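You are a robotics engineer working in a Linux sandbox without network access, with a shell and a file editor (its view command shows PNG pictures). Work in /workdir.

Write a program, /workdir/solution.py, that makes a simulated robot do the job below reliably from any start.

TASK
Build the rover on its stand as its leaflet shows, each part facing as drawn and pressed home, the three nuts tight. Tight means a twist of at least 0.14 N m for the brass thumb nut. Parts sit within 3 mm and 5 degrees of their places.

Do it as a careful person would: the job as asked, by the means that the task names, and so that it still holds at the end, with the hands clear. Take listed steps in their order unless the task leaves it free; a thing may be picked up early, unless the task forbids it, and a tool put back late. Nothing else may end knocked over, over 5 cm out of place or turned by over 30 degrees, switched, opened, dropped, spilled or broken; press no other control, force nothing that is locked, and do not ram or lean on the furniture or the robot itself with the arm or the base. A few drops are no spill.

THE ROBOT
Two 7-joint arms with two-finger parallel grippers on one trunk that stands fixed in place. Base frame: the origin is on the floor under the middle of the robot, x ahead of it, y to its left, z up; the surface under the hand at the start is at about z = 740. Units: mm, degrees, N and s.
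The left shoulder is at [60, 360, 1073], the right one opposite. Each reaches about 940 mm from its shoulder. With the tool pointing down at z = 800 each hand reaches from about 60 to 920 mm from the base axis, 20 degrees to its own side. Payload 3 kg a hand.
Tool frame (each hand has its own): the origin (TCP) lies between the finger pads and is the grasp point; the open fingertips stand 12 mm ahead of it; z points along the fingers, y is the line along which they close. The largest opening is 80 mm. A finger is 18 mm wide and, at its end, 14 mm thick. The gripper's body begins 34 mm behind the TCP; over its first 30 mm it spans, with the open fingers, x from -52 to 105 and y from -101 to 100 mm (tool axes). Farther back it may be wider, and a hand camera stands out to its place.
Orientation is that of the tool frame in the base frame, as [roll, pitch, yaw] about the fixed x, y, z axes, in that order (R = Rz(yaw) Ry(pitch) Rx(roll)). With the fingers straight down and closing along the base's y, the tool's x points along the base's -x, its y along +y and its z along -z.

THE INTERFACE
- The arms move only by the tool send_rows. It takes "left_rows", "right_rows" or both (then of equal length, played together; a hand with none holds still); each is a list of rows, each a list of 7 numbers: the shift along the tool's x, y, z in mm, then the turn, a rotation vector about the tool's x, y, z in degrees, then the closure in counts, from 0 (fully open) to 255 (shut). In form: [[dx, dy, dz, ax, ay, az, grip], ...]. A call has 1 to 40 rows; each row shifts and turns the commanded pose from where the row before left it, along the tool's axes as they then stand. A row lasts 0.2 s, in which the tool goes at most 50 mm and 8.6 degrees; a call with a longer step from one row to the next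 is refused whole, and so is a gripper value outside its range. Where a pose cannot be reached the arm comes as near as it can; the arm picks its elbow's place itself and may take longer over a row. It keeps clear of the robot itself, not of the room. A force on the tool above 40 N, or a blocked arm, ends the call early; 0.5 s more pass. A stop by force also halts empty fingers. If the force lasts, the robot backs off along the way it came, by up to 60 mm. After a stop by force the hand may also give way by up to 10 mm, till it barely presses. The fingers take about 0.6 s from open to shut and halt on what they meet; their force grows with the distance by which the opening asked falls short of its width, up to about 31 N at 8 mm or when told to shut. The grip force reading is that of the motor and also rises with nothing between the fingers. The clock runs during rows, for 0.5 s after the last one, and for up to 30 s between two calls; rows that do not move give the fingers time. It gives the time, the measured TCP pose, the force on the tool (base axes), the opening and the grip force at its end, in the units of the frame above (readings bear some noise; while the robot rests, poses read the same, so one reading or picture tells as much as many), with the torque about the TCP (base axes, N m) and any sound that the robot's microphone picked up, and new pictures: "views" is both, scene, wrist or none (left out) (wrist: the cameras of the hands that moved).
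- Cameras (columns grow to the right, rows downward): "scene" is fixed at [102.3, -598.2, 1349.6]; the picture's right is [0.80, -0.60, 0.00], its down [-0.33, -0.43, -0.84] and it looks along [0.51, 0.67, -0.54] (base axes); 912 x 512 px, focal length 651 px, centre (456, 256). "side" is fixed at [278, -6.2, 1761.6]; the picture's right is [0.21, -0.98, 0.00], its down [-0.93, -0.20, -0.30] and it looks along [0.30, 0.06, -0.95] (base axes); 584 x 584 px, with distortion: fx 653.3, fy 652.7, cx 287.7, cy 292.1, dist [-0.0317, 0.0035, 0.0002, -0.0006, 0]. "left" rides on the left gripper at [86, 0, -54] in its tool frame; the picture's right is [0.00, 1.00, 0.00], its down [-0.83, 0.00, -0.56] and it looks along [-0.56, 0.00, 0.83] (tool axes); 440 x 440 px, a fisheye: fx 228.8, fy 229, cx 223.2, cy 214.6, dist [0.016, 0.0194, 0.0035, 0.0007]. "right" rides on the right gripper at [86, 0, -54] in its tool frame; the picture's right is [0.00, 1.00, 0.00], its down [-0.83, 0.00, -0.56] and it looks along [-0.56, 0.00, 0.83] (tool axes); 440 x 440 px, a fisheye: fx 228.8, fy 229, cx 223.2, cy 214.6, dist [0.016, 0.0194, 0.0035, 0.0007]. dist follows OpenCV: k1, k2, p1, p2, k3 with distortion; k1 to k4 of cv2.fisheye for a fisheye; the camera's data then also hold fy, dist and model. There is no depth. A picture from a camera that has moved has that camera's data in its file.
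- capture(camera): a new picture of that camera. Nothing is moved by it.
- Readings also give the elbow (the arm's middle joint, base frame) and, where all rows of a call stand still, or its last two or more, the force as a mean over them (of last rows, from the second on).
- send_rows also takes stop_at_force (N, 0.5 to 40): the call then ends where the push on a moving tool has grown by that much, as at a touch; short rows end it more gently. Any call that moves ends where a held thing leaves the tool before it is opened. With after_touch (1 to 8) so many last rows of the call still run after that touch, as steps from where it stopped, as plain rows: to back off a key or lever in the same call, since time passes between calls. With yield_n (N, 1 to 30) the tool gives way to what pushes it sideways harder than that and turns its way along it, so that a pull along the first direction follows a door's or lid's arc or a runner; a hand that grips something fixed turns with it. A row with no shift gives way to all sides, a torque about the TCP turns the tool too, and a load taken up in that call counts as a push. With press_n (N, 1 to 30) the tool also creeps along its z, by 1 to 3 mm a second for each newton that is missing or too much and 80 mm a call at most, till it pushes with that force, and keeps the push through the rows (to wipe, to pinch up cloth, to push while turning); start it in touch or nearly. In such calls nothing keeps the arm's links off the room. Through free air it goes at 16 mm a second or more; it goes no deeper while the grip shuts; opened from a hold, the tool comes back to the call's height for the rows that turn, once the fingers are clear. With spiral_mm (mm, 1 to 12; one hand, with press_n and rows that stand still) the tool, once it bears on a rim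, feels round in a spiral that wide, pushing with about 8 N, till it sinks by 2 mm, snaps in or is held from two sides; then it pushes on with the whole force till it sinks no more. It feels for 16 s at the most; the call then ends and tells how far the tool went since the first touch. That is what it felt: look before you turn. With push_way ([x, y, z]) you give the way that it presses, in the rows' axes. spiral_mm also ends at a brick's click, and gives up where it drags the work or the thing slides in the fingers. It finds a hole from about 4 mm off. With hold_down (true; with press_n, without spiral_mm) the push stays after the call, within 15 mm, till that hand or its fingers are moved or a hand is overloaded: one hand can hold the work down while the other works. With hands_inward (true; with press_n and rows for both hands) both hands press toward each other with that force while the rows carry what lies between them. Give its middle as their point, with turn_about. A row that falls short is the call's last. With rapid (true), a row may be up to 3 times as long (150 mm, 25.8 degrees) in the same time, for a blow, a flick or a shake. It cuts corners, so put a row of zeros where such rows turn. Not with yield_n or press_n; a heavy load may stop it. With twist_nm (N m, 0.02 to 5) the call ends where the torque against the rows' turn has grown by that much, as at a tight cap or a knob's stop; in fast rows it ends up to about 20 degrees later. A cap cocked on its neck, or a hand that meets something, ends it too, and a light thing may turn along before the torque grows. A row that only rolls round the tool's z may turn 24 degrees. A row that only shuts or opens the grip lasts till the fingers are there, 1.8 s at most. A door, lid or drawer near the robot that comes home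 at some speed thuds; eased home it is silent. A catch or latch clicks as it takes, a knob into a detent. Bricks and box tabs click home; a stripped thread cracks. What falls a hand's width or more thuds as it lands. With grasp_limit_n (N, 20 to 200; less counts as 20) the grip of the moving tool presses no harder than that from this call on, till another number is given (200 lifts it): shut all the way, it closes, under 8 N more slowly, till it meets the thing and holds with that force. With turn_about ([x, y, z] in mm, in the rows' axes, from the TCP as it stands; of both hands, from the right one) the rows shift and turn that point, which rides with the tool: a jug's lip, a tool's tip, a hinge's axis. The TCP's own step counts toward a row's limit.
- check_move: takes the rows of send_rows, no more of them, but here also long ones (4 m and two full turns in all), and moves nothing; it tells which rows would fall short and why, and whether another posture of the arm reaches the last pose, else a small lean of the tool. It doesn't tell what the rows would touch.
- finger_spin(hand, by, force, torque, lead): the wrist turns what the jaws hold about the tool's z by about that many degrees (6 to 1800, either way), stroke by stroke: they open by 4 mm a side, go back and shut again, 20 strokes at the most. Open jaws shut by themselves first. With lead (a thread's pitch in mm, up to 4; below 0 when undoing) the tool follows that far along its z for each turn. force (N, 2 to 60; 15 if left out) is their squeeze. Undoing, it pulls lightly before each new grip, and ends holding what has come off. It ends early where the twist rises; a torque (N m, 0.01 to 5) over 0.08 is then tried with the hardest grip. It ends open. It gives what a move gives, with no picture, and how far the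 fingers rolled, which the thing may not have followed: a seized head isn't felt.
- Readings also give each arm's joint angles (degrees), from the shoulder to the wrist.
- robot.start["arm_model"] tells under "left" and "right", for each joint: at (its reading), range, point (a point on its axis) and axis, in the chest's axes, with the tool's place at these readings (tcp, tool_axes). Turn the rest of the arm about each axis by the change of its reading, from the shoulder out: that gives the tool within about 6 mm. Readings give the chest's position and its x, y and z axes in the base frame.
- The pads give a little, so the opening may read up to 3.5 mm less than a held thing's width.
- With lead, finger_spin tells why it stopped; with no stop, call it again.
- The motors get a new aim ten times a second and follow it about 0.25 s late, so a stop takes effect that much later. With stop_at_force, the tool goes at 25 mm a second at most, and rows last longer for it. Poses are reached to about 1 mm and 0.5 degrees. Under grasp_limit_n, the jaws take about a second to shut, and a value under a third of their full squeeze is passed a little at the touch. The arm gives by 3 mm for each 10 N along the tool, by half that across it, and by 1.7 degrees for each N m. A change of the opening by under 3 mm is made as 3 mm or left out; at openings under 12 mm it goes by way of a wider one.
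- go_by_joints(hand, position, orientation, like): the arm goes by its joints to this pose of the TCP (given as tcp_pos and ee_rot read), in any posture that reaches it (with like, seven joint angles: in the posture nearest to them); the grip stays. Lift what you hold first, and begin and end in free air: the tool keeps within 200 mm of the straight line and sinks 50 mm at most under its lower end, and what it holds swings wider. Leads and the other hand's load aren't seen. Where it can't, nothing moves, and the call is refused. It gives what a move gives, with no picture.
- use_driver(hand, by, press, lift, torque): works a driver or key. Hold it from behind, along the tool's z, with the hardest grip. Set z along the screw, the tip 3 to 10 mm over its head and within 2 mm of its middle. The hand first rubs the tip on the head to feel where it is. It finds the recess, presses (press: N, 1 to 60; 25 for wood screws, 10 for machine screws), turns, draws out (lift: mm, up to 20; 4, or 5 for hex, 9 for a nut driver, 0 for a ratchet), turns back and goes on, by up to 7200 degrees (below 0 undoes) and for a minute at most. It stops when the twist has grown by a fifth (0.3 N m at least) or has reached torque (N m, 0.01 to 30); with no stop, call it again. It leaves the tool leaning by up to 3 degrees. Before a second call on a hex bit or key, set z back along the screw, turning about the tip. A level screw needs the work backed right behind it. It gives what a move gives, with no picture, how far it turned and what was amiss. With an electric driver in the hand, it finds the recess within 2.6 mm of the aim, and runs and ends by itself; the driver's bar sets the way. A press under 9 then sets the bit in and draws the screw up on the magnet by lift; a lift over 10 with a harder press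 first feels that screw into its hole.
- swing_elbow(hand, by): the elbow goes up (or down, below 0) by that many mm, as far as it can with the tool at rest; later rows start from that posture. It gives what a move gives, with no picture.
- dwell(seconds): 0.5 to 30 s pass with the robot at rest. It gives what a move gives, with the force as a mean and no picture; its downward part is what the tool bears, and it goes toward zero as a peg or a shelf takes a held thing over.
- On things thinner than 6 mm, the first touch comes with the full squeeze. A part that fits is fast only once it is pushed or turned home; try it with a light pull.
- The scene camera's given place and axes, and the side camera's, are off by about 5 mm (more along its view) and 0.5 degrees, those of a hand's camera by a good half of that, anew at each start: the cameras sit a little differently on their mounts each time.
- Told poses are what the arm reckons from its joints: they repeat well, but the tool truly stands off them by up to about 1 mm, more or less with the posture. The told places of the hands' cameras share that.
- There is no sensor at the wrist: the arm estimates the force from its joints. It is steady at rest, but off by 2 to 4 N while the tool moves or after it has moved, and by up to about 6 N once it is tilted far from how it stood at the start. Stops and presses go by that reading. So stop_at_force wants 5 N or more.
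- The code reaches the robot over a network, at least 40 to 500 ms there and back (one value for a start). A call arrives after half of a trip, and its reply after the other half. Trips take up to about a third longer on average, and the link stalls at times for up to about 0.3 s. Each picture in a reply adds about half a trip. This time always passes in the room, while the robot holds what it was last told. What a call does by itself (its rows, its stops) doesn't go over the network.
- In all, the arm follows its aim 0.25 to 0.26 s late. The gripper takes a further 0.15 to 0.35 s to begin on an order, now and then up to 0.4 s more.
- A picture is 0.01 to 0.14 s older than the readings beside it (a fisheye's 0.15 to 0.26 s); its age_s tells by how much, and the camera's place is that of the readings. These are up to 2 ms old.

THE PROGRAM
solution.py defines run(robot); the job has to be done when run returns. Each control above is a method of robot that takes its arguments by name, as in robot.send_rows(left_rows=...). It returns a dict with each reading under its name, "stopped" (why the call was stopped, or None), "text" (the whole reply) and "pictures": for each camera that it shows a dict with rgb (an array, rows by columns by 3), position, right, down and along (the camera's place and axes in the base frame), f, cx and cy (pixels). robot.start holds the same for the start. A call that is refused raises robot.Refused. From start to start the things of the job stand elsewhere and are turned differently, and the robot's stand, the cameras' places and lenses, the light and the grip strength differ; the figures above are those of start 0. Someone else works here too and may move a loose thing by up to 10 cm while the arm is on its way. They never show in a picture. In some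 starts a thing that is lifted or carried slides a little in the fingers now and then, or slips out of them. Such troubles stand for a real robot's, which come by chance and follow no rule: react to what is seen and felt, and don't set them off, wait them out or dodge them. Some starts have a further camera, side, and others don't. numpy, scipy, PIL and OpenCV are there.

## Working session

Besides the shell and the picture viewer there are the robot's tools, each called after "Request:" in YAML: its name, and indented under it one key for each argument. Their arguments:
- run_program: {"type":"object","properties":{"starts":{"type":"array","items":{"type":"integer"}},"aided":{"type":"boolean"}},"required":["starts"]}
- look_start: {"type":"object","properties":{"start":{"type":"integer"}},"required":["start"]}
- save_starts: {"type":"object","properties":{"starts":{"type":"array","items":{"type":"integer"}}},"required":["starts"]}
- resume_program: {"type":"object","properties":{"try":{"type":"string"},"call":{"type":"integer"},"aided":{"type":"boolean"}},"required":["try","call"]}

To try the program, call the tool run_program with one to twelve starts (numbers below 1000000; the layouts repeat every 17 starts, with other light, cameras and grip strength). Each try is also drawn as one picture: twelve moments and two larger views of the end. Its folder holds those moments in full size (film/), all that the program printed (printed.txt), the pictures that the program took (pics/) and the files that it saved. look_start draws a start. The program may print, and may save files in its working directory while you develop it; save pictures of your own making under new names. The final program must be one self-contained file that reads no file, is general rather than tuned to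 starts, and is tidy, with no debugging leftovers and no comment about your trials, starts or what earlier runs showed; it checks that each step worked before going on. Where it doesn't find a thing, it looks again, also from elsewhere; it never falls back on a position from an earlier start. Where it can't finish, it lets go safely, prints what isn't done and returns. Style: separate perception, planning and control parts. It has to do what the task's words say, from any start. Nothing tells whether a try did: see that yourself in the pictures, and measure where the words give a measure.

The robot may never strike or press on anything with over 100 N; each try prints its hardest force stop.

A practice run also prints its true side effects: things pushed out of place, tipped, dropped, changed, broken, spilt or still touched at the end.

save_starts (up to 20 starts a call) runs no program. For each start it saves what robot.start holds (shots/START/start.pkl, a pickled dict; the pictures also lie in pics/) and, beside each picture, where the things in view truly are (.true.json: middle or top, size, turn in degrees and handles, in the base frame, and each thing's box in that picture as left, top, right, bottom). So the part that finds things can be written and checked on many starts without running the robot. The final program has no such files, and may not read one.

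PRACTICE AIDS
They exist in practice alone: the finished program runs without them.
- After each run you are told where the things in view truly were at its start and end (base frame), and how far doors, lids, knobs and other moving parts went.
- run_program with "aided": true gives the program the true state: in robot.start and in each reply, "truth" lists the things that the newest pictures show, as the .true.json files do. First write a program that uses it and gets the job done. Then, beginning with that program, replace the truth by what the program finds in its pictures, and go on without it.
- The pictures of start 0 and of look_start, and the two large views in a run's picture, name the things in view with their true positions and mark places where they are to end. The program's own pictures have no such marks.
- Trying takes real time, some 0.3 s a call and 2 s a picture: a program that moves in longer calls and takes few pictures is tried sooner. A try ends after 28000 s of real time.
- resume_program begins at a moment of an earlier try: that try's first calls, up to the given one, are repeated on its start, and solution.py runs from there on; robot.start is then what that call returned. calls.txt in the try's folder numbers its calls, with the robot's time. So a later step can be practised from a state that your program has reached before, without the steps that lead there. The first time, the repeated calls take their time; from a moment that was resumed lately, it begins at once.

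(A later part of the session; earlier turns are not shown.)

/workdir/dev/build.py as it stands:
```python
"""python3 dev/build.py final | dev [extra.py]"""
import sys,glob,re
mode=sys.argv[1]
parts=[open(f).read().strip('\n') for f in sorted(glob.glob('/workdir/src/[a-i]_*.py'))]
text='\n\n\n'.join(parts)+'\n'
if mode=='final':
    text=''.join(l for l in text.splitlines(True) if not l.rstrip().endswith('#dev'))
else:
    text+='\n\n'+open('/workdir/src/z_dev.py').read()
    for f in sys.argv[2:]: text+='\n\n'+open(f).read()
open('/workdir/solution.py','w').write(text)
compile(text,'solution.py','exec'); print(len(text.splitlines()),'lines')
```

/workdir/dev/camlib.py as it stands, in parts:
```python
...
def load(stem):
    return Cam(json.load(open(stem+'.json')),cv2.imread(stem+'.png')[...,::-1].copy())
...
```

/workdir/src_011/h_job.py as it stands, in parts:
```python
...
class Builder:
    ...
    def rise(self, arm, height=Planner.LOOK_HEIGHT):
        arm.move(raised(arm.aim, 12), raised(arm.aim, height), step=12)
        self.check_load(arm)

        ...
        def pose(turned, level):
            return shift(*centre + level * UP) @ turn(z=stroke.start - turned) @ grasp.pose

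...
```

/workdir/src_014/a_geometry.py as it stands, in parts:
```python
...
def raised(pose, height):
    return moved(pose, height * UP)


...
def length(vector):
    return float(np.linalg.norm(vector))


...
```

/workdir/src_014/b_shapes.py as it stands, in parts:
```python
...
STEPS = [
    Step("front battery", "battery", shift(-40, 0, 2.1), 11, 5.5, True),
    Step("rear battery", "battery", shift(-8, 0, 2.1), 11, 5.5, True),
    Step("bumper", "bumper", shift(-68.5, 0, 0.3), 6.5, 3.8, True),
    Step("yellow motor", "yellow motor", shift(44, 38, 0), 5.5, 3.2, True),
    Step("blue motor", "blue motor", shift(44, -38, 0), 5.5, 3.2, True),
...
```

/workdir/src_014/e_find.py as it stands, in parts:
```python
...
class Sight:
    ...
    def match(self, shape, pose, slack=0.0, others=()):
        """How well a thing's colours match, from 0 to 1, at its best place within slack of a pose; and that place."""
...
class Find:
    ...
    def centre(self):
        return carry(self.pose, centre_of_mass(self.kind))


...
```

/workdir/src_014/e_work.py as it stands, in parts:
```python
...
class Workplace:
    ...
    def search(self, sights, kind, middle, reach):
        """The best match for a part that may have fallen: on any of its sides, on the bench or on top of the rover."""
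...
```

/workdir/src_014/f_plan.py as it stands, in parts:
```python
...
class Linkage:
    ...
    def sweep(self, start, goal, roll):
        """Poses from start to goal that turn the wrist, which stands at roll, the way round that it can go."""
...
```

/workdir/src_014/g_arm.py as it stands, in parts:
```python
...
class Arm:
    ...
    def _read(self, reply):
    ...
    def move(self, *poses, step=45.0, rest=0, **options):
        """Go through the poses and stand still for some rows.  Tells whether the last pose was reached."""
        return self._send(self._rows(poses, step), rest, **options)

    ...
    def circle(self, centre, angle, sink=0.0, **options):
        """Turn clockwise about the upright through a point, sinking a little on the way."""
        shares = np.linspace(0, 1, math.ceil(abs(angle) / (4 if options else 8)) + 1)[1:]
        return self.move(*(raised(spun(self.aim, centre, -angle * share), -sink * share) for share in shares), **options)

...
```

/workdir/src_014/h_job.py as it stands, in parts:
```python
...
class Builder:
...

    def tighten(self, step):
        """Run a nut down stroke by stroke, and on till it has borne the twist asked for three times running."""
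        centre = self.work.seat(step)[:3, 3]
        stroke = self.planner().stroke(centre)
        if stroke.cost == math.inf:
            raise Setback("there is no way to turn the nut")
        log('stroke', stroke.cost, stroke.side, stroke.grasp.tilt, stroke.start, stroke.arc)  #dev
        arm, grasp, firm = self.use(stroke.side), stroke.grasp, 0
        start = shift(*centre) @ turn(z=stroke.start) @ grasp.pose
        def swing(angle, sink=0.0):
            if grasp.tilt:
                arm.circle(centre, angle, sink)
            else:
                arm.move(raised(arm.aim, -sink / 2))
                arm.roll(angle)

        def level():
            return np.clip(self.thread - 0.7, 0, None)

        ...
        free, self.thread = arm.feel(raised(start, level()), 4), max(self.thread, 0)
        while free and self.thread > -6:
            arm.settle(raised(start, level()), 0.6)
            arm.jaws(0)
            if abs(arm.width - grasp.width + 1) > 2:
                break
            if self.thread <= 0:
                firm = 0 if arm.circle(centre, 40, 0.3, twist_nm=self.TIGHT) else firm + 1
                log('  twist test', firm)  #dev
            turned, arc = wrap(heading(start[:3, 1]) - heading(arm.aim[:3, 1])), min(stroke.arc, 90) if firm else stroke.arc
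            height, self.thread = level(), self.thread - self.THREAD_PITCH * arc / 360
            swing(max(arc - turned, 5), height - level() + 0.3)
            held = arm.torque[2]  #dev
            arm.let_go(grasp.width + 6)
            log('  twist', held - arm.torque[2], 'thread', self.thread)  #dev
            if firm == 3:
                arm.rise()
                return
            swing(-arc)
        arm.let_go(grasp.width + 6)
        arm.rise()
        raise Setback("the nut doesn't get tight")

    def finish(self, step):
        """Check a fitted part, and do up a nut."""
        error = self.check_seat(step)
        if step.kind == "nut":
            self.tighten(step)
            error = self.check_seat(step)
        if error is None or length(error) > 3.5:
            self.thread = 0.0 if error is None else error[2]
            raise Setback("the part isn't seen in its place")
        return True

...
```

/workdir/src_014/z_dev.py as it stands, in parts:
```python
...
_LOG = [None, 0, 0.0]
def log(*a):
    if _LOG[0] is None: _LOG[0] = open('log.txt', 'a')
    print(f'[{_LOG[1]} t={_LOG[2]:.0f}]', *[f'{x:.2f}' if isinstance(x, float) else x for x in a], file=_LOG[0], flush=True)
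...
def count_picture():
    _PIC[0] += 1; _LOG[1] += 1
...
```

```bash
cd /workdir; grep -h "twist" runs/014_start147/log.txt | grep -v "   \. " | tail -40 | tr '\n' ';' | cut -c1-2500
```

```text
[447 t=706]   twist 0.18 thread 0.22;[452 t=719]   twist 0.23 thread -0.33;[456 t=727]   twist test 1;[458 t=731]   twist 0.25 thread -0.65;[464 t=739]   twist test 2;[466 t=744]   twist 0.11 thread -0.96;[472 t=752]   twist test 3;[474 t=756]   twist 0.17 thread -1.27;[526 t=831]   twist 0.02 thread 7.13;[533 t=842]   twist -0.01 thread 6.26;[541 t=854]   twist 0.00 thread 5.40;[549 t=865]   twist -0.06 thread 4.53;[557 t=877]   twist 0.00 thread 3.66;[565 t=889]   twist -0.05 thread 2.79;[571 t=899]   twist 0.01 thread 1.92;[577 t=909]   twist -0.17 thread 1.06;[583 t=918]   twist 0.15 thread 0.19;[588 t=927]   twist 0.10 thread -0.68;[592 t=934]   twist test 1;[594 t=936]   twist 0.00 thread -0.99;[599 t=942]   twist test 2;[601 t=945]   twist 0.07 thread -1.31;[607 t=952]   twist test 3;[609 t=955]   twist 0.20 thread -1.62;[656 t=1017]   twist 0.03 thread 7.13;[662 t=1027]   twist 0.01 thread 6.26;[669 t=1038]   twist -0.06 thread 5.40;[676 t=1048]   twist 0.00 thread 4.53;[684 t=1061]   twist 0.06 thread 3.66;[692 t=1073]   twist -0.06 thread 2.79;[698 t=1082]   twist -0.04 thread 1.92;[704 t=1092]   twist -0.01 thread 1.06;[710 t=1102]   twist 0.15 thread 0.19;[715 t=1111]   twist -0.03 thread -0.68;[720 t=1118]   twist test 1;[722 t=1120]   twist 0.11 thread -0.99;[727 t=1126]   twist test 2;[729 t=1129]   twist 0.21 thread -1.31;[733 t=1134]   twist test 3;[735 t=1136]   twist 0.18 thread -1.62;
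```

```bash
cd /workdir && n=$(grep "twist test 1" runs/014_start147/log.txt | head -1 | sed 's/^\[\([0-9]*\).*/\1/'); awk -F'[[ ]' -v a=$((n-8)) -v b=$((n+22)) '$2>=a && $2<=b' runs/014_start147/log.txt | sed 's/  */ /g; s/q \[[^]]*\]//' | cut -c1-220
```

```text
[448 t=711] . r n=20 [739.5 -72.5 820.3] yaw=-60 err=1.2/0.5 w=27.6 F [ 1.7 -0.7 -0.1] T [-0.21, 0.48, 0.07]  
[449 t=712] . r n=2 [739.3 -72.6 819.5] yaw=-60 err=0.5/0.2 w=27.6 F [ 2.2 -0.9 0.4] T [-0.08, 0.49, 0.14]  
[450 t=713] . r n=1 [739.3 -72.7 819.6] yaw=-60 err=0.5/0.2 w=20.5 F [ 2.9 -0.8 0.3] T [-0.09, 0.61, 0.12]  
[451 t=718] . r n=21 [737. -70. 819.9] yaw=141 err=1.0/0.6 w=20.5 F [ 4.3 -1.6 -0.7] T [0.03, 0.29, 0.26]  
[452 t=719] . r n=2 [736.8 -69.3 819.8] yaw=140 err=0.8/0.4 w=27.6 F [ 2.2 -0.6 -0.1] T [0.03, 0.32, 0.03]  
[452 t=719] twist 0.23 thread -0.33
[453 t=724] . r n=20 [739.2 -72.9 819.8] yaw=-60 err=0.8/0.4 w=27.6 F [ 1.5 -1. -1. ] T [-0.07, 0.29, 0.07]  
[454 t=725] . r n=2 [739.1 -72.8 819.7] yaw=-60 err=0.3/0.4 w=27.6 F [ 1.4 -0.8 -1. ] T [-0.08, 0.32, 0.07]  
[455 t=726] . r n=1 [739.3 -72.8 819.7] yaw=-60 err=0.5/0.4 w=20.5 F [ 3.1 0.9 -1. ] T [-0.04, 0.31, 0.05]  
[456 t=727] . r n=10 {'twist_nm': 0.14} [739.3 -72.5 819.7] yaw=-60 err=1.8/39.6 w=20.5 F [ 0. -1.3 -0.4] T [0.13, 0.12, 0.07]  stopped in row 2 (right hand): the torque grew by the amount asked; the commanded pose is no
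[456 t=727] twist test 1
[457 t=730] . r n=12 [735.8 -72.4 819.3] yaw=-150 err=0.6/0.3 w=20.5 F [0.2 1.2 0.3] T [0.04, 0.37, 0.3]  
[458 t=731] . r n=2 [736.2 -73.1 819.5] yaw=-150 err=0.7/0.2 w=27.6 F [ 2.3 -0.3 -0.1] T [-0.14, 0.26, 0.05]  
[458 t=731] twist 0.25 thread -0.65
[459 t=734] . r n=12 [739.6 -73.2 819.9] yaw=-60 err=0.9/0.2 w=27.6 F [ 1.8 -1.1 -0.4] T [-0.08, 0.41, 0.06]  
[460 t=735] . r n=2 [738.8 -73.4 819.3] yaw=-60 err=0.8/0.3 w=27.6 F [ 2.8 -0.8 -0.6] T [-0.07, 0.45, 0.01]  
[461 t=736] . r n=2 [738.5 -72. 820.2] yaw=-60 err=1.0/0.4 w=27.6 F [ 2.3 -0.3 -0.8] T [-0.09, 0.32, 0.15]  
[462 t=737] . r n=2 [739.4 -73. 819.3] yaw=-60 err=0.7/0.3 w=27.6 F [1.9 0. 0.2] T [-0.2, 0.23, 0.02]  
[463 t=738] . r n=1 [739.3 -72.8 819.1] yaw=-60 err=0.7/0.3 w=20.5 F [ 2. -0.3 -0.8] T [-0.12, 0.18, 0.06]  
[464 t=739] . r n=10 {'twist_nm': 0.14} [739.2 -72.5 819.2] yaw=-60 err=1.6/39.8 w=20.5 F [ 2.3 0.8 -1.2] T [-0.03, 0.15, 0.08]  stopped in row 2 (right hand): the torque grew by the amount asked; the commanded pose is n
[464 t=739] twist test 2
[465 t=742] . r n=12 [735.8 -72.3 819.6] yaw=-150 err=0.9/0.4 w=20.5 F [0.4 0. 0.2] T [0.09, 0.13, 0.25]  
[466 t=744] . r n=2 [735.8 -72.4 819.6] yaw=-150 err=0.9/0.4 w=27.6 F [ 1. -0.2 -0.3] T [0.09, 0.19, 0.14]  
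[466 t=744] twist 0.11 thread -0.96
[467 t=747] . r n=12 [739.1 -73.2 818.5] yaw=-60 err=0.8/0.4 w=27.6 F [ 0.9 -0.6 -0.6] T [-0.09, 0.2, 0.08]  
[468 t=748] . r n=2 [739.5 -72.9 820.1] yaw=-60 err=0.9/0.3 w=27.6 F [ 0.9 -0.5 -1.6] T [-0.13, 0.24, 0.08]  
[469 t=749] . r n=2 [737.9 -72.9 818.7] yaw=-60 err=1.4/0.2 w=27.6 F [ 0.8 -0.6 -1.1] T [-0.19, 0.16, 0.07]  
[470 t=750] . r n=2 [738.8 -72.4 820.2] yaw=-60 err=0.7/0.2 w=27.6 F [ 1.5 -0.2 -1.4] T [-0.21, 0.32, 0.08]  
[471 t=751] . r n=1 [739. -72.6 820.3] yaw=-60 err=0.8/0.5 w=20.5 F [ 1.5 -0.4 -1.5] T [-0.14, 0.35, 0.18]  
[472 t=752] . r n=10 {'twist_nm': 0.14} [738.8 -72.1 820.3] yaw=-60 err=1.8/39.5 w=20.5 F [-0.1 1.3 1.4] T [-0.37, 0.32, -0.03]  stopped in row 2 (right hand): the torque grew by the amount asked; the commanded pose is n
[472 t=752] twist test 3
[473 t=755] . r n=12 [736.4 -71.9 819.7] yaw=-150 err=0.5/0.5 w=20.5 F [1.1 0. 0.2] T [-0.05, 0.14, 0.3]  
[474 t=756] . r n=2 [736.4 -72. 819.7] yaw=-150 err=0.5/0.3 w=27.6 F [ 2.1 0.1 -0.4] T [-0.2, 0.3, 0.13]  
[474 t=756] twist 0.17 thread -1.27
[475 t=758] . r n=5 [736.6 -72.7 880.1] yaw=-150 err=0.9/0.2 w=27.6 F [ 2. -1.4 0.2] T [0.08, 0.23, 0.15]  
[476 t=759] . r n=1 [736.7 -72.6 880. ] yaw=-150 err=0.8/0.2 w=27.6 F [ 2.1 -1.6 0.3] T [0.07, 0.26, 0.16]  
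[477 t=759] seat rear nut 0.98 [ 0.8 0.3 -0.4] rover [-0.2 -0.1 0. 0.2 -0.2 -0.8]
[477 t=759] pic 64 seat
[477 t=759] DONE rear nut True
[477 t=759] ===== left nut
[478 t=764] . r n=15 [ 431.1 -601.2 1030. ] yaw=155 err=1.6/0.4 w=27.6 F [ 2.2 -0.1 -1.4] T [-0.06, 0.4, 0.08]  
```

```bash
cd /workdir && cat > dev/t_tw.py <<'E'
import re,glob,sys,numpy as np
rows=[]
for f in sorted(sum([glob.glob(f'runs/{p}_start*/log.txt') for p in sys.argv[1:]],[])):
    cur=None
    for l in open(f):
        m=re.search(r'\] stroke \S+ (\w+) (\S+) (\S+) (\S+)',l)
        if m: cur=dict(f=f.split('/')[1],s=m.groups(),tw=[],tests=[]); rows.append(cur)
        m=re.search(r'  twist (-?[\d.]+) thread (-?[\d.]+)',l)
        if m: cur['tw'].append((float(m[2]),float(m[1])))
        m=re.search(r'twist test (\d)',l)
        if m: cur['tests'].append(int(m[1]))
bins={}
for r in rows:
    t=np.array(r['tw'])
    for th,tw in t: bins.setdefault(round(th*2)/2,[]).append(tw)
    last=t[-4:,1].mean(); free=t[t[:,0]>2,1].mean() if (t[:,0]>2).any() else 0
    if last<0.12 or r['tests']!=[1,2,3]: print(r['f'],r['s'],'last',round(last,2),'free',round(free,2),r['tests'],t[-6:,1])
print(len(rows))
for k in sorted(bins,reverse=True): print(k,len(bins[k]),round(np.mean(bins[k]),3),round(np.std(bins[k]),3))
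E
python3 dev/t_tw.py 012 014
```

```text
012_start120 ('right', '0', '20', '250') last 0.08 free -0.02 [1, 2, 3] [-0.01  0.18 -0.06  0.09  0.11  0.18]
012_start120 ('right', '0', '20', '250') last 0.0 free -0.0 [1, 2, 3] [-0.02  0.05 -0.16 -0.06  0.16  0.07]
012_start121 ('right', '-24', '240', '70') last 0.14 free -0.02 [1, 0, 1, 2, 3] [0.08 0.06 0.11 0.07 0.16 0.22]
012_start121 ('left', '0', '230', '250') last 0.08 free -0.0 [1, 2, 3] [0.   0.1  0.08 0.02 0.   0.23]
012_start121 ('right', '0', '10', '240') last 0.08 free -0.01 [1, 2, 3] [ 0.02  0.08 -0.11  0.2   0.19  0.04]
012_start122 ('right', '0', '20', '250') last 0.07 free -0.02 [1, 2, 3] [-0.01 -0.11  0.06  0.06  0.13  0.02]
012_start122 ('right', '0', '10', '240') last 0.06 free -0.04 [1, 2, 3] [ 0.01  0.12  0.13 -0.02  0.04  0.11]
012_start123 ('right', '0', '10', '240') last 0.02 free 0.01 [1, 2, 3] [-0.11  0.02  0.06  0.05  0.   -0.02]
012_start123 ('left', '0', '220', '250') last 0.05 free 0.01 [1, 2, 3] [-0.05 -0.01  0.01  0.03  0.13  0.04]
012_start125 ('right', '-12', '300', '160') last 0.11 free -0.0 [1, 2, 3] [0.02 0.19 0.15 0.09 0.09 0.1 ]
012_start125 ('right', '0', '20', '250') last 0.12 free -0.02 [1, 2, 3] [0.01 0.1  0.16 0.06 0.1  0.15]
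012_start125 ('left', '0', '220', '250') last 0.04 free 0.01 [1, 2, 3] [-0.17  0.18  0.09 -0.09  0.21 -0.05]
012_start126 ('right', '0', '20', '250') last 0.11 free 0.02 [1, 2, 3] [-0.06 -0.02  0.08  0.07  0.08  0.19]
012_start126 ('right', '0', '10', '240') last 0.02 free 0.0 [1, 2, 3] [ 0.03  0.02 -0.11  0.05 -0.04  0.18]
012_start128 ('left', '-24', '190', '70') last 0.08 free 0.01 [1, 2, 3] [ 0.07  0.06  0.04  0.19 -0.05  0.15]
012_start129 ('right', '-12', '270', '130') last 0.11 free -0.02 [1, 2, 3] [-0.02  0.15  0.09  0.13  0.14  0.07]
012_start129 ('right', '0', '10', '240') last 0.1 free 0.0 [1, 2, 3] [-0.02  0.12  0.08  0.23  0.05  0.04]
012_start130 ('right', '0', '10', '240') last 0.0 free 0.02 [1, 2, 3] [-0.03  0.14  0.    0.04 -0.07  0.04]
012_start130 ('left', '0', '220', '240') last 0.04 free -0.01 [1, 2, 3] [ 0.02  0.14  0.12  0.03 -0.02  0.01]
012_start130 ('left', '0', '220', '250') last 0.11 free -0.01 [1, 2, 3] [-0.03  0.17  0.1   0.17  0.08  0.08]
012_start131 ('right', '-24', '250', '90') last 0.15 free 0.02 [1, 2, 0, 1, 2, 3] [0.07 0.34 0.08 0.13 0.11 0.29]
012_start131 ('right', '0', '20', '250') last 0.08 free -0.03 [1, 0, 1, 2, 3] [ 0.    0.09  0.12  0.18 -0.06  0.08]
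014_start145 ('left', '-24', '190', '70') last 0.14 free -0.02 [1, 2, 0, 1, 2, 3] [0.19 0.01 0.14 0.21 0.1  0.12]
014_start145 ('left', '0', '230', '240') last 0.03 free -0.01 [1, 2, 3] [ 0.    0.02  0.02  0.07  0.06 -0.03]
014_start147 ('right', '0', '20', '250') last 0.09 free -0.02 [1, 2, 3] [-0.17  0.15  0.1   0.    0.07  0.2 ]
014_start147 ('left', '0', '220', '250') last 0.12 free -0.0 [1, 2, 3] [-0.01  0.15 -0.03  0.11  0.21  0.18]
014_start148 ('right', '0', '10', '240') last 0.0 free 0.02 [1, 2, 3] [ 0.01  0.02  0.15 -0.04 -0.01 -0.09]
014_start149 ('left', '0', '220', '240') last 0.12 free 0.01 [1, 2, 3] [0.03 0.01 0.11 0.25 0.   0.11]
014_start150 ('right', '0', '10', '240') last 0.05 free -0.04 [1, 2, 3] [-0.03  0.12  0.21 -0.09  0.07  0.01]
014_start150 ('left', '0', '220', '250') last 0.07 free 0.01 [1, 2, 3] [-0.02 -0.04  0.05  0.05  0.14  0.04]
014_start151 ('right', '0', '10', '240') last 0.09 free 0.02 [1, 2, 3] [-0.05  0.06  0.21  0.05  0.06  0.03]
014_start151 ('left', '0', '220', '240') last 0.06 free -0.03 [1, 2, 3] [-0.02 -0.04  0.03  0.06  0.09  0.08]
014_start151 ('left', '0', '220', '250') last 0.05 free -0.02 [1, 2, 3] [-0.02  0.25  0.02  0.1   0.05  0.03]
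014_start152 ('right', '0', '30', '250') last 0.06 free 0.04 [1, 2, 3] [-0.06  0.1  -0.02  0.22  0.06 -0.04]
014_start152 ('left', '0', '220', '240') last 0.12 free -0.01 [1, 2, 3] [-0.02  0.15  0.19  0.15  0.01  0.11]
014_start153 ('left', '0', '230', '250') last 0.1 free 0.02 [1, 2, 3] [-0.12  0.11  0.    0.12  0.12  0.17]
014_start153 ('left', '0', '230', '250') last 0.07 free 0.0 [1, 2, 3] [0.01 0.12 0.   0.12 0.04 0.11]
63
8.0 3 -0.033 0.033
7.5 15 -0.007 0.065
7.0 68 -0.015 0.072
6.5 67 -0.013 0.061
6.0 15 0.006 0.049
5.5 66 -0.013 0.059
5.0 15 0.002 0.066
4.5 67 0.006 0.047
4.0 39 -0.005 0.056
3.5 44 0.006 0.049
3.0 66 0.006 0.068
2.5 15 -0.012 0.063
2.0 68 -0.014 0.058
1.5 38 0.007 0.058
1.0 46 -0.029 0.058
0.5 35 0.087 0.109
0.0 44 0.116 0.102
-0.5 94 0.109 0.1
-1.0 71 0.114 0.089
-1.5 85 0.122 0.09
-2.0 3 0.197 0.07
-2.5 1 -0.06 0.0
-3.0 1 0.08 0.0
```

```bash
cd /workdir && cat src/e_work.py; python3 - <<'E'
import json,glob
f=sorted(glob.glob('shots/0/pics/*scene*.true.json'))[0]
d=json.load(open(f)); print(type(d)); print(json.dumps([t for t in (d if isinstance(d,list) else d['things']) if 'nut' in str(t)][:1]))
E
```

```text
# ----------------------------------------------------------------------------
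# Perception: what is known of the workplace, and how pictures bring it up to date
# ----------------------------------------------------------------------------


def starting_pose(kind):
    return shift(z=BENCH_TOP + CRADLE_HEIGHT * (kind == "wheel"))


def covers(kind, pose, point, margin):
    """Whether a point lies over a thing."""
    level = spun(pose, pose[:3, 3], -heading(pose[:3, 0]))
    outline = carry(level, cloud(kind, 12))[:, :2]
    point = carry(level @ inverse(pose), point)[:2]
    return bool((outline.min(0) - margin < point).all() and (point < outline.max(0) + margin).all())


def hub_outward(sights, pose):
    """A wheel's pose, turned round if its hub is seen on the other face."""
    vote = 0.0
    for sight in sights:
        eye = carry(inverse(pose), sight.view.pose[:3, 3])
        face = carry(pose @ shift(y=9.5 * np.sign(eye[1])) @ turn(x=90), grid((0, 0), 9, 0, 1.5))
        orange, clear = sight.sample(sight.classes[..., CLASSES.index("orange")], face)
        vote += np.sign(eye[1]) * (eye[1] / length(eye) ** 2) ** 2 * clear.min() * (min(orange.mean() / 255, 0.2) - 0.08)
    return pose @ turn(z=180) if vote > 0 else pose


def find_chassis(sight, middle):
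    places = guesses([sight], "chassis", [shift(z=BENCH_TOP + CHASSIS_HEIGHT)], middle, 400, 1)
    finds = [settled([sight], "chassis", poses) for poses in places]
    log('chassis', [(round(f.score, 2), f.pose[:3, 3]) for f in finds])  #dev
    return max(finds, key=merit).pose if any(find.score > 0.6 for find in finds) else None


def find_mount(camera, sights, guess):
    """Set roughly how far a camera is off its told place, from the chassis's size and place in sights from several sides.

    Gives the chassis's pose as that camera then sees it."""
    trials, shape = [], SHAPES["chassis"]
    for offset in range(-21, 22, 3):
        camera.mount = np.array([0, 0, offset, 0, 0, 0], float)
        matches = [sight.match(shape, sight.match(shape, guess, 30)[1], 4) for sight in sights]
        trials.append((sum(score for score, _ in matches), camera.mount, [pose[:3, 3] for _, pose in matches]))
    _, camera.mount, places = max(trials, key=first)
    slopes = []
    for sight, place in zip(sights, places):
        axes, ray = sight.view.pose[:3, :2], place - sight.view.pose[:3, 3]
        slopes.append(np.c_[np.eye(2), np.outer(ray[:2], axes[2]) / ray[2] - axes[:2]])
    wanted = np.concatenate([place[:2] for place in places] + [(0, 0)])
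    x, y, *camera.mount[:2] = np.linalg.lstsq(np.vstack(slopes + [np.eye(4)[2:] / 4]), wanted, rcond=None)[0]
    log('mount', camera.mount, [round(trial[0] / len(sights), 2) for trial in trials], x, y)  #dev
    return placed(guess, (x, y, guess[2, 3]))


class Workplace:
    """The rover as far as it is built, and the things around it."""

    BIG_TO_SMALL = "deck", "bumper", "yellow motor", "blue motor", "wheel", "battery", "sensor", "radio", "driver", "nut", "sleeve"
    LIKE, SURE = 0.58, 0.88

    def __init__(self, sights, close, guess):
        """Fitting the chassis and its stand to close sights from several sides also tells how the cameras are mounted."""
        for camera in dict.fromkeys(sight.view.camera for sight in close):
            guess = find_mount(camera, [sight for sight in close if sight.view.camera is camera], guess)
        bodies = [Body(SHAPES[kind], guess, (5, 5, 0.05, 0.02, 0.02, 3)) for kind in ("chassis", "stand")]
        refine([sight.view for sight in close], bodies, levels=(3, 2, 2, 1, 1, 1, 1, 0.5, 0.5, 0.5, 0, 0, 0), mounts=True)
        self.chassis, self.stand = (body.pose for body in bodies)
        self.agreement = min(sight.likeness(SHAPES["chassis"], self.chassis, [(SHAPES["stand"], self.stand)]) for sight in close)
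        self.bench = Bench(sights, self.stand[:3, 3])
        self.bench.account_for("stand", self.stand)
        self.fitted, self.loose, self.cradles, self.impostors = [], [], [], []

    def seat(self, step):
        return self.chassis @ step.seat

    def way(self, step):
        return self.chassis[:3, :3] @ step.way

    def scene(self, without=(), fitted=None):
        """Kinds and poses of all known things."""
        parts = [(step.kind, self.seat(step)) for step in (self.fitted if fitted is None else fitted)]
        return [("stand", self.stand), ("chassis", self.chassis)] + parts + self._unbuilt(without)

    def _unbuilt(self, without=()):
        return [("cradle", pose) for pose in self.cradles] + [(find.kind, find.pose) for find in self.loose if find not in without]

    @staticmethod
    def _shapes_near(pose, scene):
        return [(SHAPES[kind], other) for kind, other in scene if length(other[:3, 3] - pose[:3, 3]) < 170]

    def finds(self, kind):
        return [find for find in self.loose if find.kind == kind]

    def missing(self, kind):
        return sum(step.kind == kind and step not in self.fitted for step in STEPS) - len(self.finds(kind))

    def may_lie_at(self, kind, point, width):
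        """Whether a part is to be looked for at a point, up to width on either side of the stand."""
        return (abs(point[1] - self.stand[1, 3]) < width and self.bench.is_open(point)
                and all(name != kind or length((point - pose[:3, 3])[:2]) > 20 for name, pose in self.impostors))

    def take_stock(self, sights, width):
        """Search some sights for the parts whose places aren't known, standing as they were laid out."""
        def allowed(point):
            known = [("chassis", self.chassis)] + [(other.kind, other.pose) for other in self.loose]
            return self.may_lie_at(kind, point, width) and not any(covers(name, pose, point, 5) for name, pose in known)

        for kind in (kind for kind in self.BIG_TO_SMALL if self.missing(kind) > 0):
            count, shape = self.missing(kind), "cradled wheel" if kind == "wheel" else kind
            places = guesses(sights, shape, [starting_pose(kind)], self.stand[:3, 3], width + 20, count, allowed)
            finds = sorted((settled(sights, shape, poses) for poses in places), key=merit, reverse=True)
            log('stock', kind, [(round(float(f.score), 2), f.pose[:2, 3].round().tolist(), round(heading(f.pose[:3, 0]))) for f in finds])  #dev
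            for find in finds:
                if find.score > self.LIKE and self.missing(kind) > 0 and allowed(find.pose[:3, 3]):
                    self.add(Find(kind, find.pose, find.score), sights)
                    self.cradles += [find.pose] if kind == "wheel" else []

    def search(self, sights, kind, middle, reach):
        """The best match for a part that may have fallen: on any of its sides, on the bench or on top of the rover."""
        def allowed(point):
            return self.may_lie_at(kind, point, 440) and covers("stand", self.stand, point, 20 if level else -15) == bool(level)

        scene, finds = self.scene(), [Find(kind, shift(*middle), 0.0)]
        twins = [carry(pose, centre_of_mass(kind)) for name, pose in scene if name == kind]
        for sight in sights:
            sight.discount([(SHAPES[name], pose) for name, pose in scene])
        for level in 0, 34, 48, 62:
            lies = [raised(pose, level) for pose in rests(kind) + [starting_pose(kind)] * (kind == "wheel")]
            places = guesses(sights, kind, lies, middle, reach, 1, allowed)[:2]
            for play, poses in itertools.product((5,) if level else (0, 5), places):
                find = settled(sights, kind, poses, self._shapes_near(poses[0], scene), play)
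                find.score -= 0.01 * play
                log('  search', kind, level, play, len(poses), find.score, find.centre, 'up', find.pose[2, :3].round(2).tolist())  #dev
                if (find.fallen or not play) and all(length(find.centre - twin) > 10 for twin in twins):
                    finds.append(find)
                    if find.score > self.SURE:
                        return find
        return max(finds, key=merit)

    def add(self, find, sights):
        if find.kind == "wheel":
            find.pose = hub_outward(sights, find.pose)
        self.loose.append(find)
        self.bench.account_for(find.kind, find.pose)
        return find

    def sighting(self, find, view, spread):
        """A loose part, fitted to a close view within some mm of where it was."""
        shape, sight = SHAPES[find.kind], Sight(view)
        others = self._shapes_near(find.pose, self.scene([find]))
        guess = sight.match(shape, find.pose, spread, others)[1] if spread > 2 else find.pose
        spin, play = 0 if stands_on_end(find.kind, guess) else 2 * spread, 0.2 * spread * find.fallen
        body = Body(shape, guess, (spread, spread, play, 2 * play, 2 * play, spin), shift(*carry(guess, centre_of_mass(find.kind))))
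        pose = refine([view], [body], others, (2, 1, 1, 0.5, 0, 0))
        seen = Find(find.kind, hub_outward([sight], pose) if find.kind == "wheel" else pose, sight.likeness(shape, pose, others))
        log('confirm', find.kind, seen.score, six(inverse(find.pose) @ pose)[[0, 1, 5]]); keep('confirm', view, [(shape, pose)] + others)  #dev
        return seen

    def confirm(self, find, view):
        """Whether a loose part is seen near its place, which is then brought up to date."""
        seen = self.sighting(find, view, 6)
        if seen.score > self.LIKE:
            find.pose = seen.pose
        return seen.score > self.LIKE

    def at_seat(self, view, step):
        """How far from its seat, as a vector, a part is seen on the rover; None where it isn't seen there."""
        shape, seat = SHAPES[step.kind], self.seat(step)
        built = [(SHAPES["chassis"], np.eye(4))] + [(SHAPES[other.kind], other.seat) for other in self.fitted if other is not step]
        rover = Body(merged(built), self.chassis, (0.8, 0.8, 0.4, 0.05, 0.05, 0.6))
        middle = shift(*cloud(step.kind, 12).mean(0))
        part = Body(shape, seat, (0.4, 0.4, 4, 1, 1, 0) if step.kind == "nut" else (1, 1, 1.5, 2, 2, 2), seat @ middle)
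        if step.kind == "nut":
            part.step[2] = 3
            part.pose = raised(seat, 3)
        others = self._shapes_near(seat, [("stand", self.stand)] + self._unbuilt())
        refine([view], [part, rover], others, (3, 2, 1, 1, 0.5, 0, 0))
        score = Sight(view).likeness(shape, part.pose, others + [(rover.shape, rover.pose)])
        error = (part.pose @ middle - rover.pose @ step.seat @ middle)[:3, 3]
        log('seat', step.name, score, error, 'rover', rover.step); keep('seat', view, [(shape, part.pose), (rover.shape, rover.pose)] + others)  #dev
        return error if score > self.LIKE - 0.03 else None
<class 'dict'>
[{"name": "brass thumb nut", "centre": [751.0, -111.0, 748.0], "size": [22.0, 22.0, 16.0], "yaw": -59.0, "tilt": 0, "foot_top_z": [740.0, 756.0], "box": [598, 302, 613, 318]}]
```

```bash
cd /workdir && python3 - <<'E'
import re,textwrap
s=open('src/h_job.py').read()
t=s[s.index('    def tighten'):s.index('    def finish')]
t=textwrap.dedent(t)
t=t.replace('''            log('  twist test', firm)  #dev
''','''            log('  twist test', firm)  #dev
        else:
            log('  free test', 'FALSE' if not arm.circle(centre, 40, 0.3, twist_nm=self.TIGHT) else 'ok', self.thread)
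''')
t=t.replace('''        if firm == 3:
            arm.rise()
''','''        _truth(self, arm, centre, arc)
        if firm == 3:
            if not grasp.tilt:
                swing(-arc)
                for torque in (0.12, 0.14, 0.16, 0.18, 0.2, 0.25):
                    r = arm._read(self.robot.finger_spin(hand=arm.side, by=120, force=30, torque=torque, lead=0.3)); _LOG[1] += 1
                    arm.aim = arm.pose.copy()
                    log('  SPIN', torque, r['stopped'], '|', [l for l in r['text'].splitlines() if not re.match(r'(left|right|chest|t:)', l)])
                    _truth(self, arm, centre, 0)
                    arm.opening = grasp.width + 6
                    arm.move(*arm.linkage.sweep(arm.aim, raised(start, level()), arm.joints[6]))
            arm.rise()
''')
open('dev/x_nut.py','w').write('''STEPS[:] = [s for s in STEPS if s.kind in ('sleeve', 'deck', 'nut')]
def _truth(self, arm, centre, arc):
    r = self.robot.capture(camera=arm.side); count_picture()
    things = r['truth']
    if isinstance(things, dict): things = things.get('things', things)
    try:
        near = [t for t in things if 'nut' in t['name'] and length(np.array(t['centre'][:2]) - centre[:2]) < 10]
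        log('  TRUE', arc, [(t['yaw'], t['centre'][2]) for t in near])
    except Exception as e:
        log('  TRUE?', str(things)[:600])
'''+t+'\nBuilder.tighten = tighten\n')
E
python3 dev/build.py dev dev/x_nut.py && cat dev/x_nut.py | sed -n 38,70p
```

```text
2367 lines
            break
        if self.thread <= 0:
            firm = 0 if arm.circle(centre, 40, 0.3, twist_nm=self.TIGHT) else firm + 1
            log('  twist test', firm)  #dev
        else:
            log('  free test', 'FALSE' if not arm.circle(centre, 40, 0.3, twist_nm=self.TIGHT) else 'ok', self.thread)
        turned, arc = wrap(heading(start[:3, 1]) - heading(arm.aim[:3, 1])), min(stroke.arc, 90) if firm else stroke.arc
        height, self.thread = level(), self.thread - self.THREAD_PITCH * arc / 360
        swing(max(arc - turned, 5), height - level() + 0.3)
        held = arm.torque[2]  #dev
        arm.let_go(grasp.width + 6)
        log('  twist', held - arm.torque[2], 'thread', self.thread)  #dev
        _truth(self, arm, centre, arc)
        if firm == 3:
            if not grasp.tilt:
                swing(-arc)
                for torque in (0.12, 0.14, 0.16, 0.18, 0.2, 0.25):
                    r = arm._read(self.robot.finger_spin(hand=arm.side, by=120, force=30, torque=torque, lead=0.3)); _LOG[1] += 1
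                    arm.aim = arm.pose.copy()
                    log('  SPIN', torque, r['stopped'], '|', [l for l in r['text'].splitlines() if not re.match(r'(left|right|chest|t:)', l)])
                    _truth(self, arm, centre, 0)
                    arm.opening = grasp.width + 6
                    arm.move(*arm.linkage.sweep(arm.aim, raised(start, level()), arm.joints[6]))
            arm.rise()
            return
        swing(-arc)
    arm.let_go(grasp.width + 6)
    arm.rise()
    raise Setback("the nut doesn't get tight")


Builder.tighten = tighten
```

Request:
run_program:
  starts: [147,148,151,153]
  aided: true

```text
start 147: the program ran to its end; ended at 1132 s after 679 calls; force stops 0; side effects: none; picture: runs/015_start147/film.png
truly, at the start (base frame, mm): controller deck middle [749.0, 146.0, 750.0], turned 0.0 degrees; spacer sleeve middle [517.0, 177.0, 754.0], turned 7.0 degrees; spacer sleeve middle [461.0, 96.0, 754.0], turned -178.0 degrees; spacer sleeve middle [511.0, -294.0, 754.0], turned 7.0 degrees; yellow gear motor middle [643.0, 197.0, 751.0], turned -135.0 degrees; rover wheel middle [606.0, 95.0, 771.0], turned 0.0 degrees; battery middle [520.0, 57.0, 747.0], turned -122.0 degrees; blue gear motor middle [552.0, -374.0, 751.0], turned -13.0 degrees; rover wheel middle [606.0, -235.0, 771.0], turned -180.0 degrees; battery middle [467.0, 203.0, 747.0], turned -73.0 degrees; brass thumb nut middle [543.0, -122.0, 748.0], turned -100.0 degrees; brass thumb nut middle [628.0, -171.0, 748.0], turned -58.0 degrees; brass thumb nut middle [688.0, -220.0, 748.0], turned -72.0 degrees; driver module middle [519.0, -10.0, 750.0], turned 43.0 degrees; radio module middle [529.0, -221.0, 760.0], turned -148.0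 degrees; range sensor middle [631.0, -326.0, 754.0], turned -116.0 degrees
truly, at the end (base frame, mm): controller deck middle [696.0, -70.0, 808.0], turned -91.0 degrees; spacer sleeve middle [655.0, -111.0, 784.0], turned -58.0 degrees; spacer sleeve middle [738.0, -71.0, 784.0], turned -108.0 degrees; spacer sleeve middle [657.0, -28.0, 784.0], turned 37.0 degrees; yellow gear motor middle [643.0, 197.0, 751.0], turned -135.0 degrees; rover wheel middle [606.0, 95.0, 771.0], turned 0.0 degrees; battery middle [520.0, 57.0, 747.0], turned -122.0 degrees; blue gear motor middle [552.0, -374.0, 751.0], turned -13.0 degrees; rover wheel middle [606.0, -235.0, 771.0], turned -180.0 degrees; battery middle [467.0, 203.0, 747.0], turned -73.0 degrees; brass thumb nut middle [656.0, -29.0, 809.0], turned -156.0 degrees; brass thumb nut middle [656.0, -111.0, 809.0], turned 9.0 degrees; brass thumb nut middle [738.0, -71.0, 809.0], turned -82.0 degrees; driver module middle [519.0, -10.0, 750.0], turned 43.0 degrees; radio module middle [529.0, -221.0, 760.0], turned -148.0 degrees; range sensor middle [631.0, -326.0, 754.0], turned -116.0 degrees

start 148: the program ran to its end; ended at 1558 s after 779 calls; force stops 0; side effects: none; picture: runs/015_start148/film.png
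truly, at the start (base frame, mm): controller deck middle [829.0, 130.0, 750.0], turned -81.0 degrees; spacer sleeve middle [562.0, -247.0, 754.0], turned 166.0 degrees; spacer sleeve middle [749.0, -164.0, 754.0], turned -21.0 degrees; spacer sleeve middle [583.0, -11.0, 754.0], turned -109.0 degrees; yellow gear motor middle [629.0, -98.0, 751.0], turned -176.0 degrees; rover wheel middle [706.0, 95.0, 771.0], turned 0.0 degrees; battery middle [572.0, 102.0, 747.0], turned -57.0 degrees; blue gear motor middle [793.0, -348.0, 751.0], turned -164.0 degrees; rover wheel middle [706.0, -235.0, 771.0], turned -180.0 degrees; battery middle [682.0, 235.0, 747.0], turned -106.0 degrees; brass thumb nut middle [612.0, -275.0, 748.0], turned 110.0 degrees; brass thumb nut middle [628.0, 103.0, 748.0], turned 83.0 degrees; brass thumb nut middle [890.0, -276.0, 748.0], turned 136.0 degrees; driver module middle [766.0, -276.0, 750.0], turned -128.0 degrees; radio module middle [798.0, -192.0, 760.0], turned -111.0 degrees; range sensor middle [851.0, -180.0, 754.0], turned -81.0 degrees
truly, at the end (base frame, mm): controller deck middle [795.0, -69.0, 808.0], turned -90.0 degrees; spacer sleeve middle [756.0, -29.0, 784.0], turned -137.0 degrees; spacer sleeve middle [756.0, -111.0, 784.0], turned 127.0 degrees; spacer sleeve middle [838.0, -70.0, 784.0], turned 25.0 degrees; yellow gear motor middle [629.0, -98.0, 751.0], turned -176.0 degrees; rover wheel middle [706.0, 95.0, 771.0], turned 0.0 degrees; battery middle [572.0, 102.0, 747.0], turned -57.0 degrees; blue gear motor middle [793.0, -348.0, 751.0], turned -164.0 degrees; rover wheel middle [706.0, -235.0, 771.0], turned -180.0 degrees; battery middle [682.0, 235.0, 747.0], turned -106.0 degrees; brass thumb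 nut middle [838.0, -69.0, 809.0], turned 47.0 degrees; brass thumb nut middle [756.0, -29.0, 809.0], turned 21.0 degrees; brass thumb nut middle [756.0, -111.0, 809.0], turned -150.0 degrees; driver module middle [766.0, -276.0, 750.0], turned -128.0 degrees; radio module middle [798.0, -192.0, 760.0], turned -111.0 degrees; range sensor middle [851.0, -180.0, 754.0], turned -81.0 degrees

start 151: the program ran to its end; ended at 1317 s after 746 calls; force stops 0; side effects: none; picture: runs/015_start151/film.png
truly, at the start (base frame, mm): controller deck middle [728.0, 73.0, 750.0], turned 3.0 degrees; spacer sleeve middle [585.0, -165.0, 754.0], turned 140.0 degrees; spacer sleeve middle [723.0, 167.0, 754.0], turned -151.0 degrees; spacer sleeve middle [482.0, -146.0, 754.0], turned -47.0 degrees; yellow gear motor middle [482.0, 244.0, 751.0], turned 69.0 degrees; rover wheel middle [606.0, 95.0, 771.0], turned 0.0 degrees; battery middle [620.0, 243.0, 747.0], turned -124.0 degrees; blue gear motor middle [708.0, -307.0, 751.0], turned 45.0 degrees; rover wheel middle [606.0, -235.0, 771.0], turned -180.0 degrees; battery middle [545.0, 177.0, 747.0], turned -130.0 degrees; brass thumb nut middle [788.0, -200.0, 748.0], turned 97.0 degrees; brass thumb nut middle [556.0, -344.0, 748.0], turned -106.0 degrees; brass thumb nut middle [534.0, -239.0, 748.0], turned 69.0 degrees; driver module middle [477.0, -89.0, 750.0], turned 64.0 degrees; radio module middle [530.0, -177.0, 760.0], turned -124.0 degrees; range sensor middle [578.0, -287.0, 754.0], turned -156.0 degrees
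truly, at the end (base frame, mm): controller deck middle [696.0, -69.0, 808.0], turned -90.0 degrees; spacer sleeve middle [738.0, -69.0, 784.0], turned 137.0 degrees; spacer sleeve middle [656.0, -29.0, 784.0], turned 171.0 degrees; spacer sleeve middle [655.0, -110.0, 784.0], turned 11.0 degrees; yellow gear motor middle [482.0, 244.0, 751.0], turned 69.0 degrees; rover wheel middle [599.0, 125.0, 757.0], turned 100.0 degrees; battery middle [620.0, 243.0, 747.0], turned -124.0 degrees; blue gear motor middle [708.0, -307.0, 751.0], turned 45.0 degrees; rover wheel middle [606.0, -235.0, 771.0], turned -180.0 degrees; battery middle [545.0, 177.0, 747.0], turned -130.0 degrees; brass thumb nut middle [738.0, -69.0, 809.0], turned 131.0 degrees; brass thumb nut middle [656.0, -28.0, 809.0], turned -63.0 degrees; brass thumb nut middle [656.0, -110.0, 809.0], turned -164.0 degrees; driver module middle [477.0, -89.0, 750.0], turned 64.0 degrees; radio module middle [530.0, -177.0, 760.0], turned -124.0 degrees; range sensor middle [578.0, -287.0, 754.0], turned -156.0 degrees
setback [89] left sleeve the part slipped out of the fingers

start 153: the program ran to its end; ended at 1276 s after 687 calls; force stops 0; side effects: none; picture: runs/015_start153/film.png
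truly, at the start (base frame, mm): controller deck middle [739.0, 272.0, 750.0], turned -91.0 degrees; spacer sleeve middle [620.0, -192.0, 754.0], turned -126.0 degrees; spacer sleeve middle [525.0, 17.0, 754.0], turned -173.0 degrees; spacer sleeve middle [548.0, 172.0, 754.0], turned 18.0 degrees; yellow gear motor middle [613.0, 308.0, 751.0], turned 98.0 degrees; rover wheel middle [606.0, 195.0, 771.0], turned 0.0 degrees; battery middle [539.0, 302.0, 747.0], turned -74.0 degrees; blue gear motor middle [493.0, -108.0, 751.0], turned -42.0 degrees; rover wheel middle [606.0, -135.0, 771.0], turned -180.0 degrees; battery middle [475.0, 159.0, 747.0], turned -117.0 degrees; brass thumb nut middle [751.0, -111.0, 748.0], turned -59.0 degrees; brass thumb nut middle [491.0, -251.0, 748.0], turned 114.0 degrees; brass thumb nut middle [685.0, -128.0, 748.0], turned -168.0 degrees; driver module middle [757.0, -258.0, 750.0], turned -96.0 degrees; radio module middle [574.0, -77.0, 760.0], turned 115.0 degrees; range sensor middle [518.0, 91.0, 754.0], turned -136.0 degrees
truly, at the end (base frame, mm): controller deck middle [696.0, 31.0, 808.0], turned -90.0 degrees; spacer sleeve middle [655.0, 72.0, 784.0], turned -3.0 degrees; spacer sleeve middle [738.0, 31.0, 784.0], turned -161.0 degrees; spacer sleeve middle [657.0, -11.0, 784.0], turned 68.0 degrees; yellow gear motor middle [613.0, 308.0, 751.0], turned 98.0 degrees; rover wheel middle [606.0, 195.0, 771.0], turned 0.0 degrees; battery middle [539.0, 302.0, 747.0], turned -74.0 degrees; blue gear motor middle [493.0, -108.0, 751.0], turned -42.0 degrees; rover wheel middle [606.0, -135.0, 771.0], turned -180.0 degrees; battery middle [475.0, 159.0, 747.0], turned -117.0 degrees; brass thumb nut middle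 [655.0, 71.0, 809.0], turned 44.0 degrees; brass thumb nut middle [656.0, -11.0, 809.0], turned 158.0 degrees; brass thumb nut middle [738.0, 31.0, 809.0], turned -144.0 degrees; driver module middle [757.0, -258.0, 750.0], turned -96.0 degrees; radio module middle [574.0, -77.0, 760.0], turned 115.0 degrees; range sensor middle [518.0, 91.0, 754.0], turned -136.0 degrees
```

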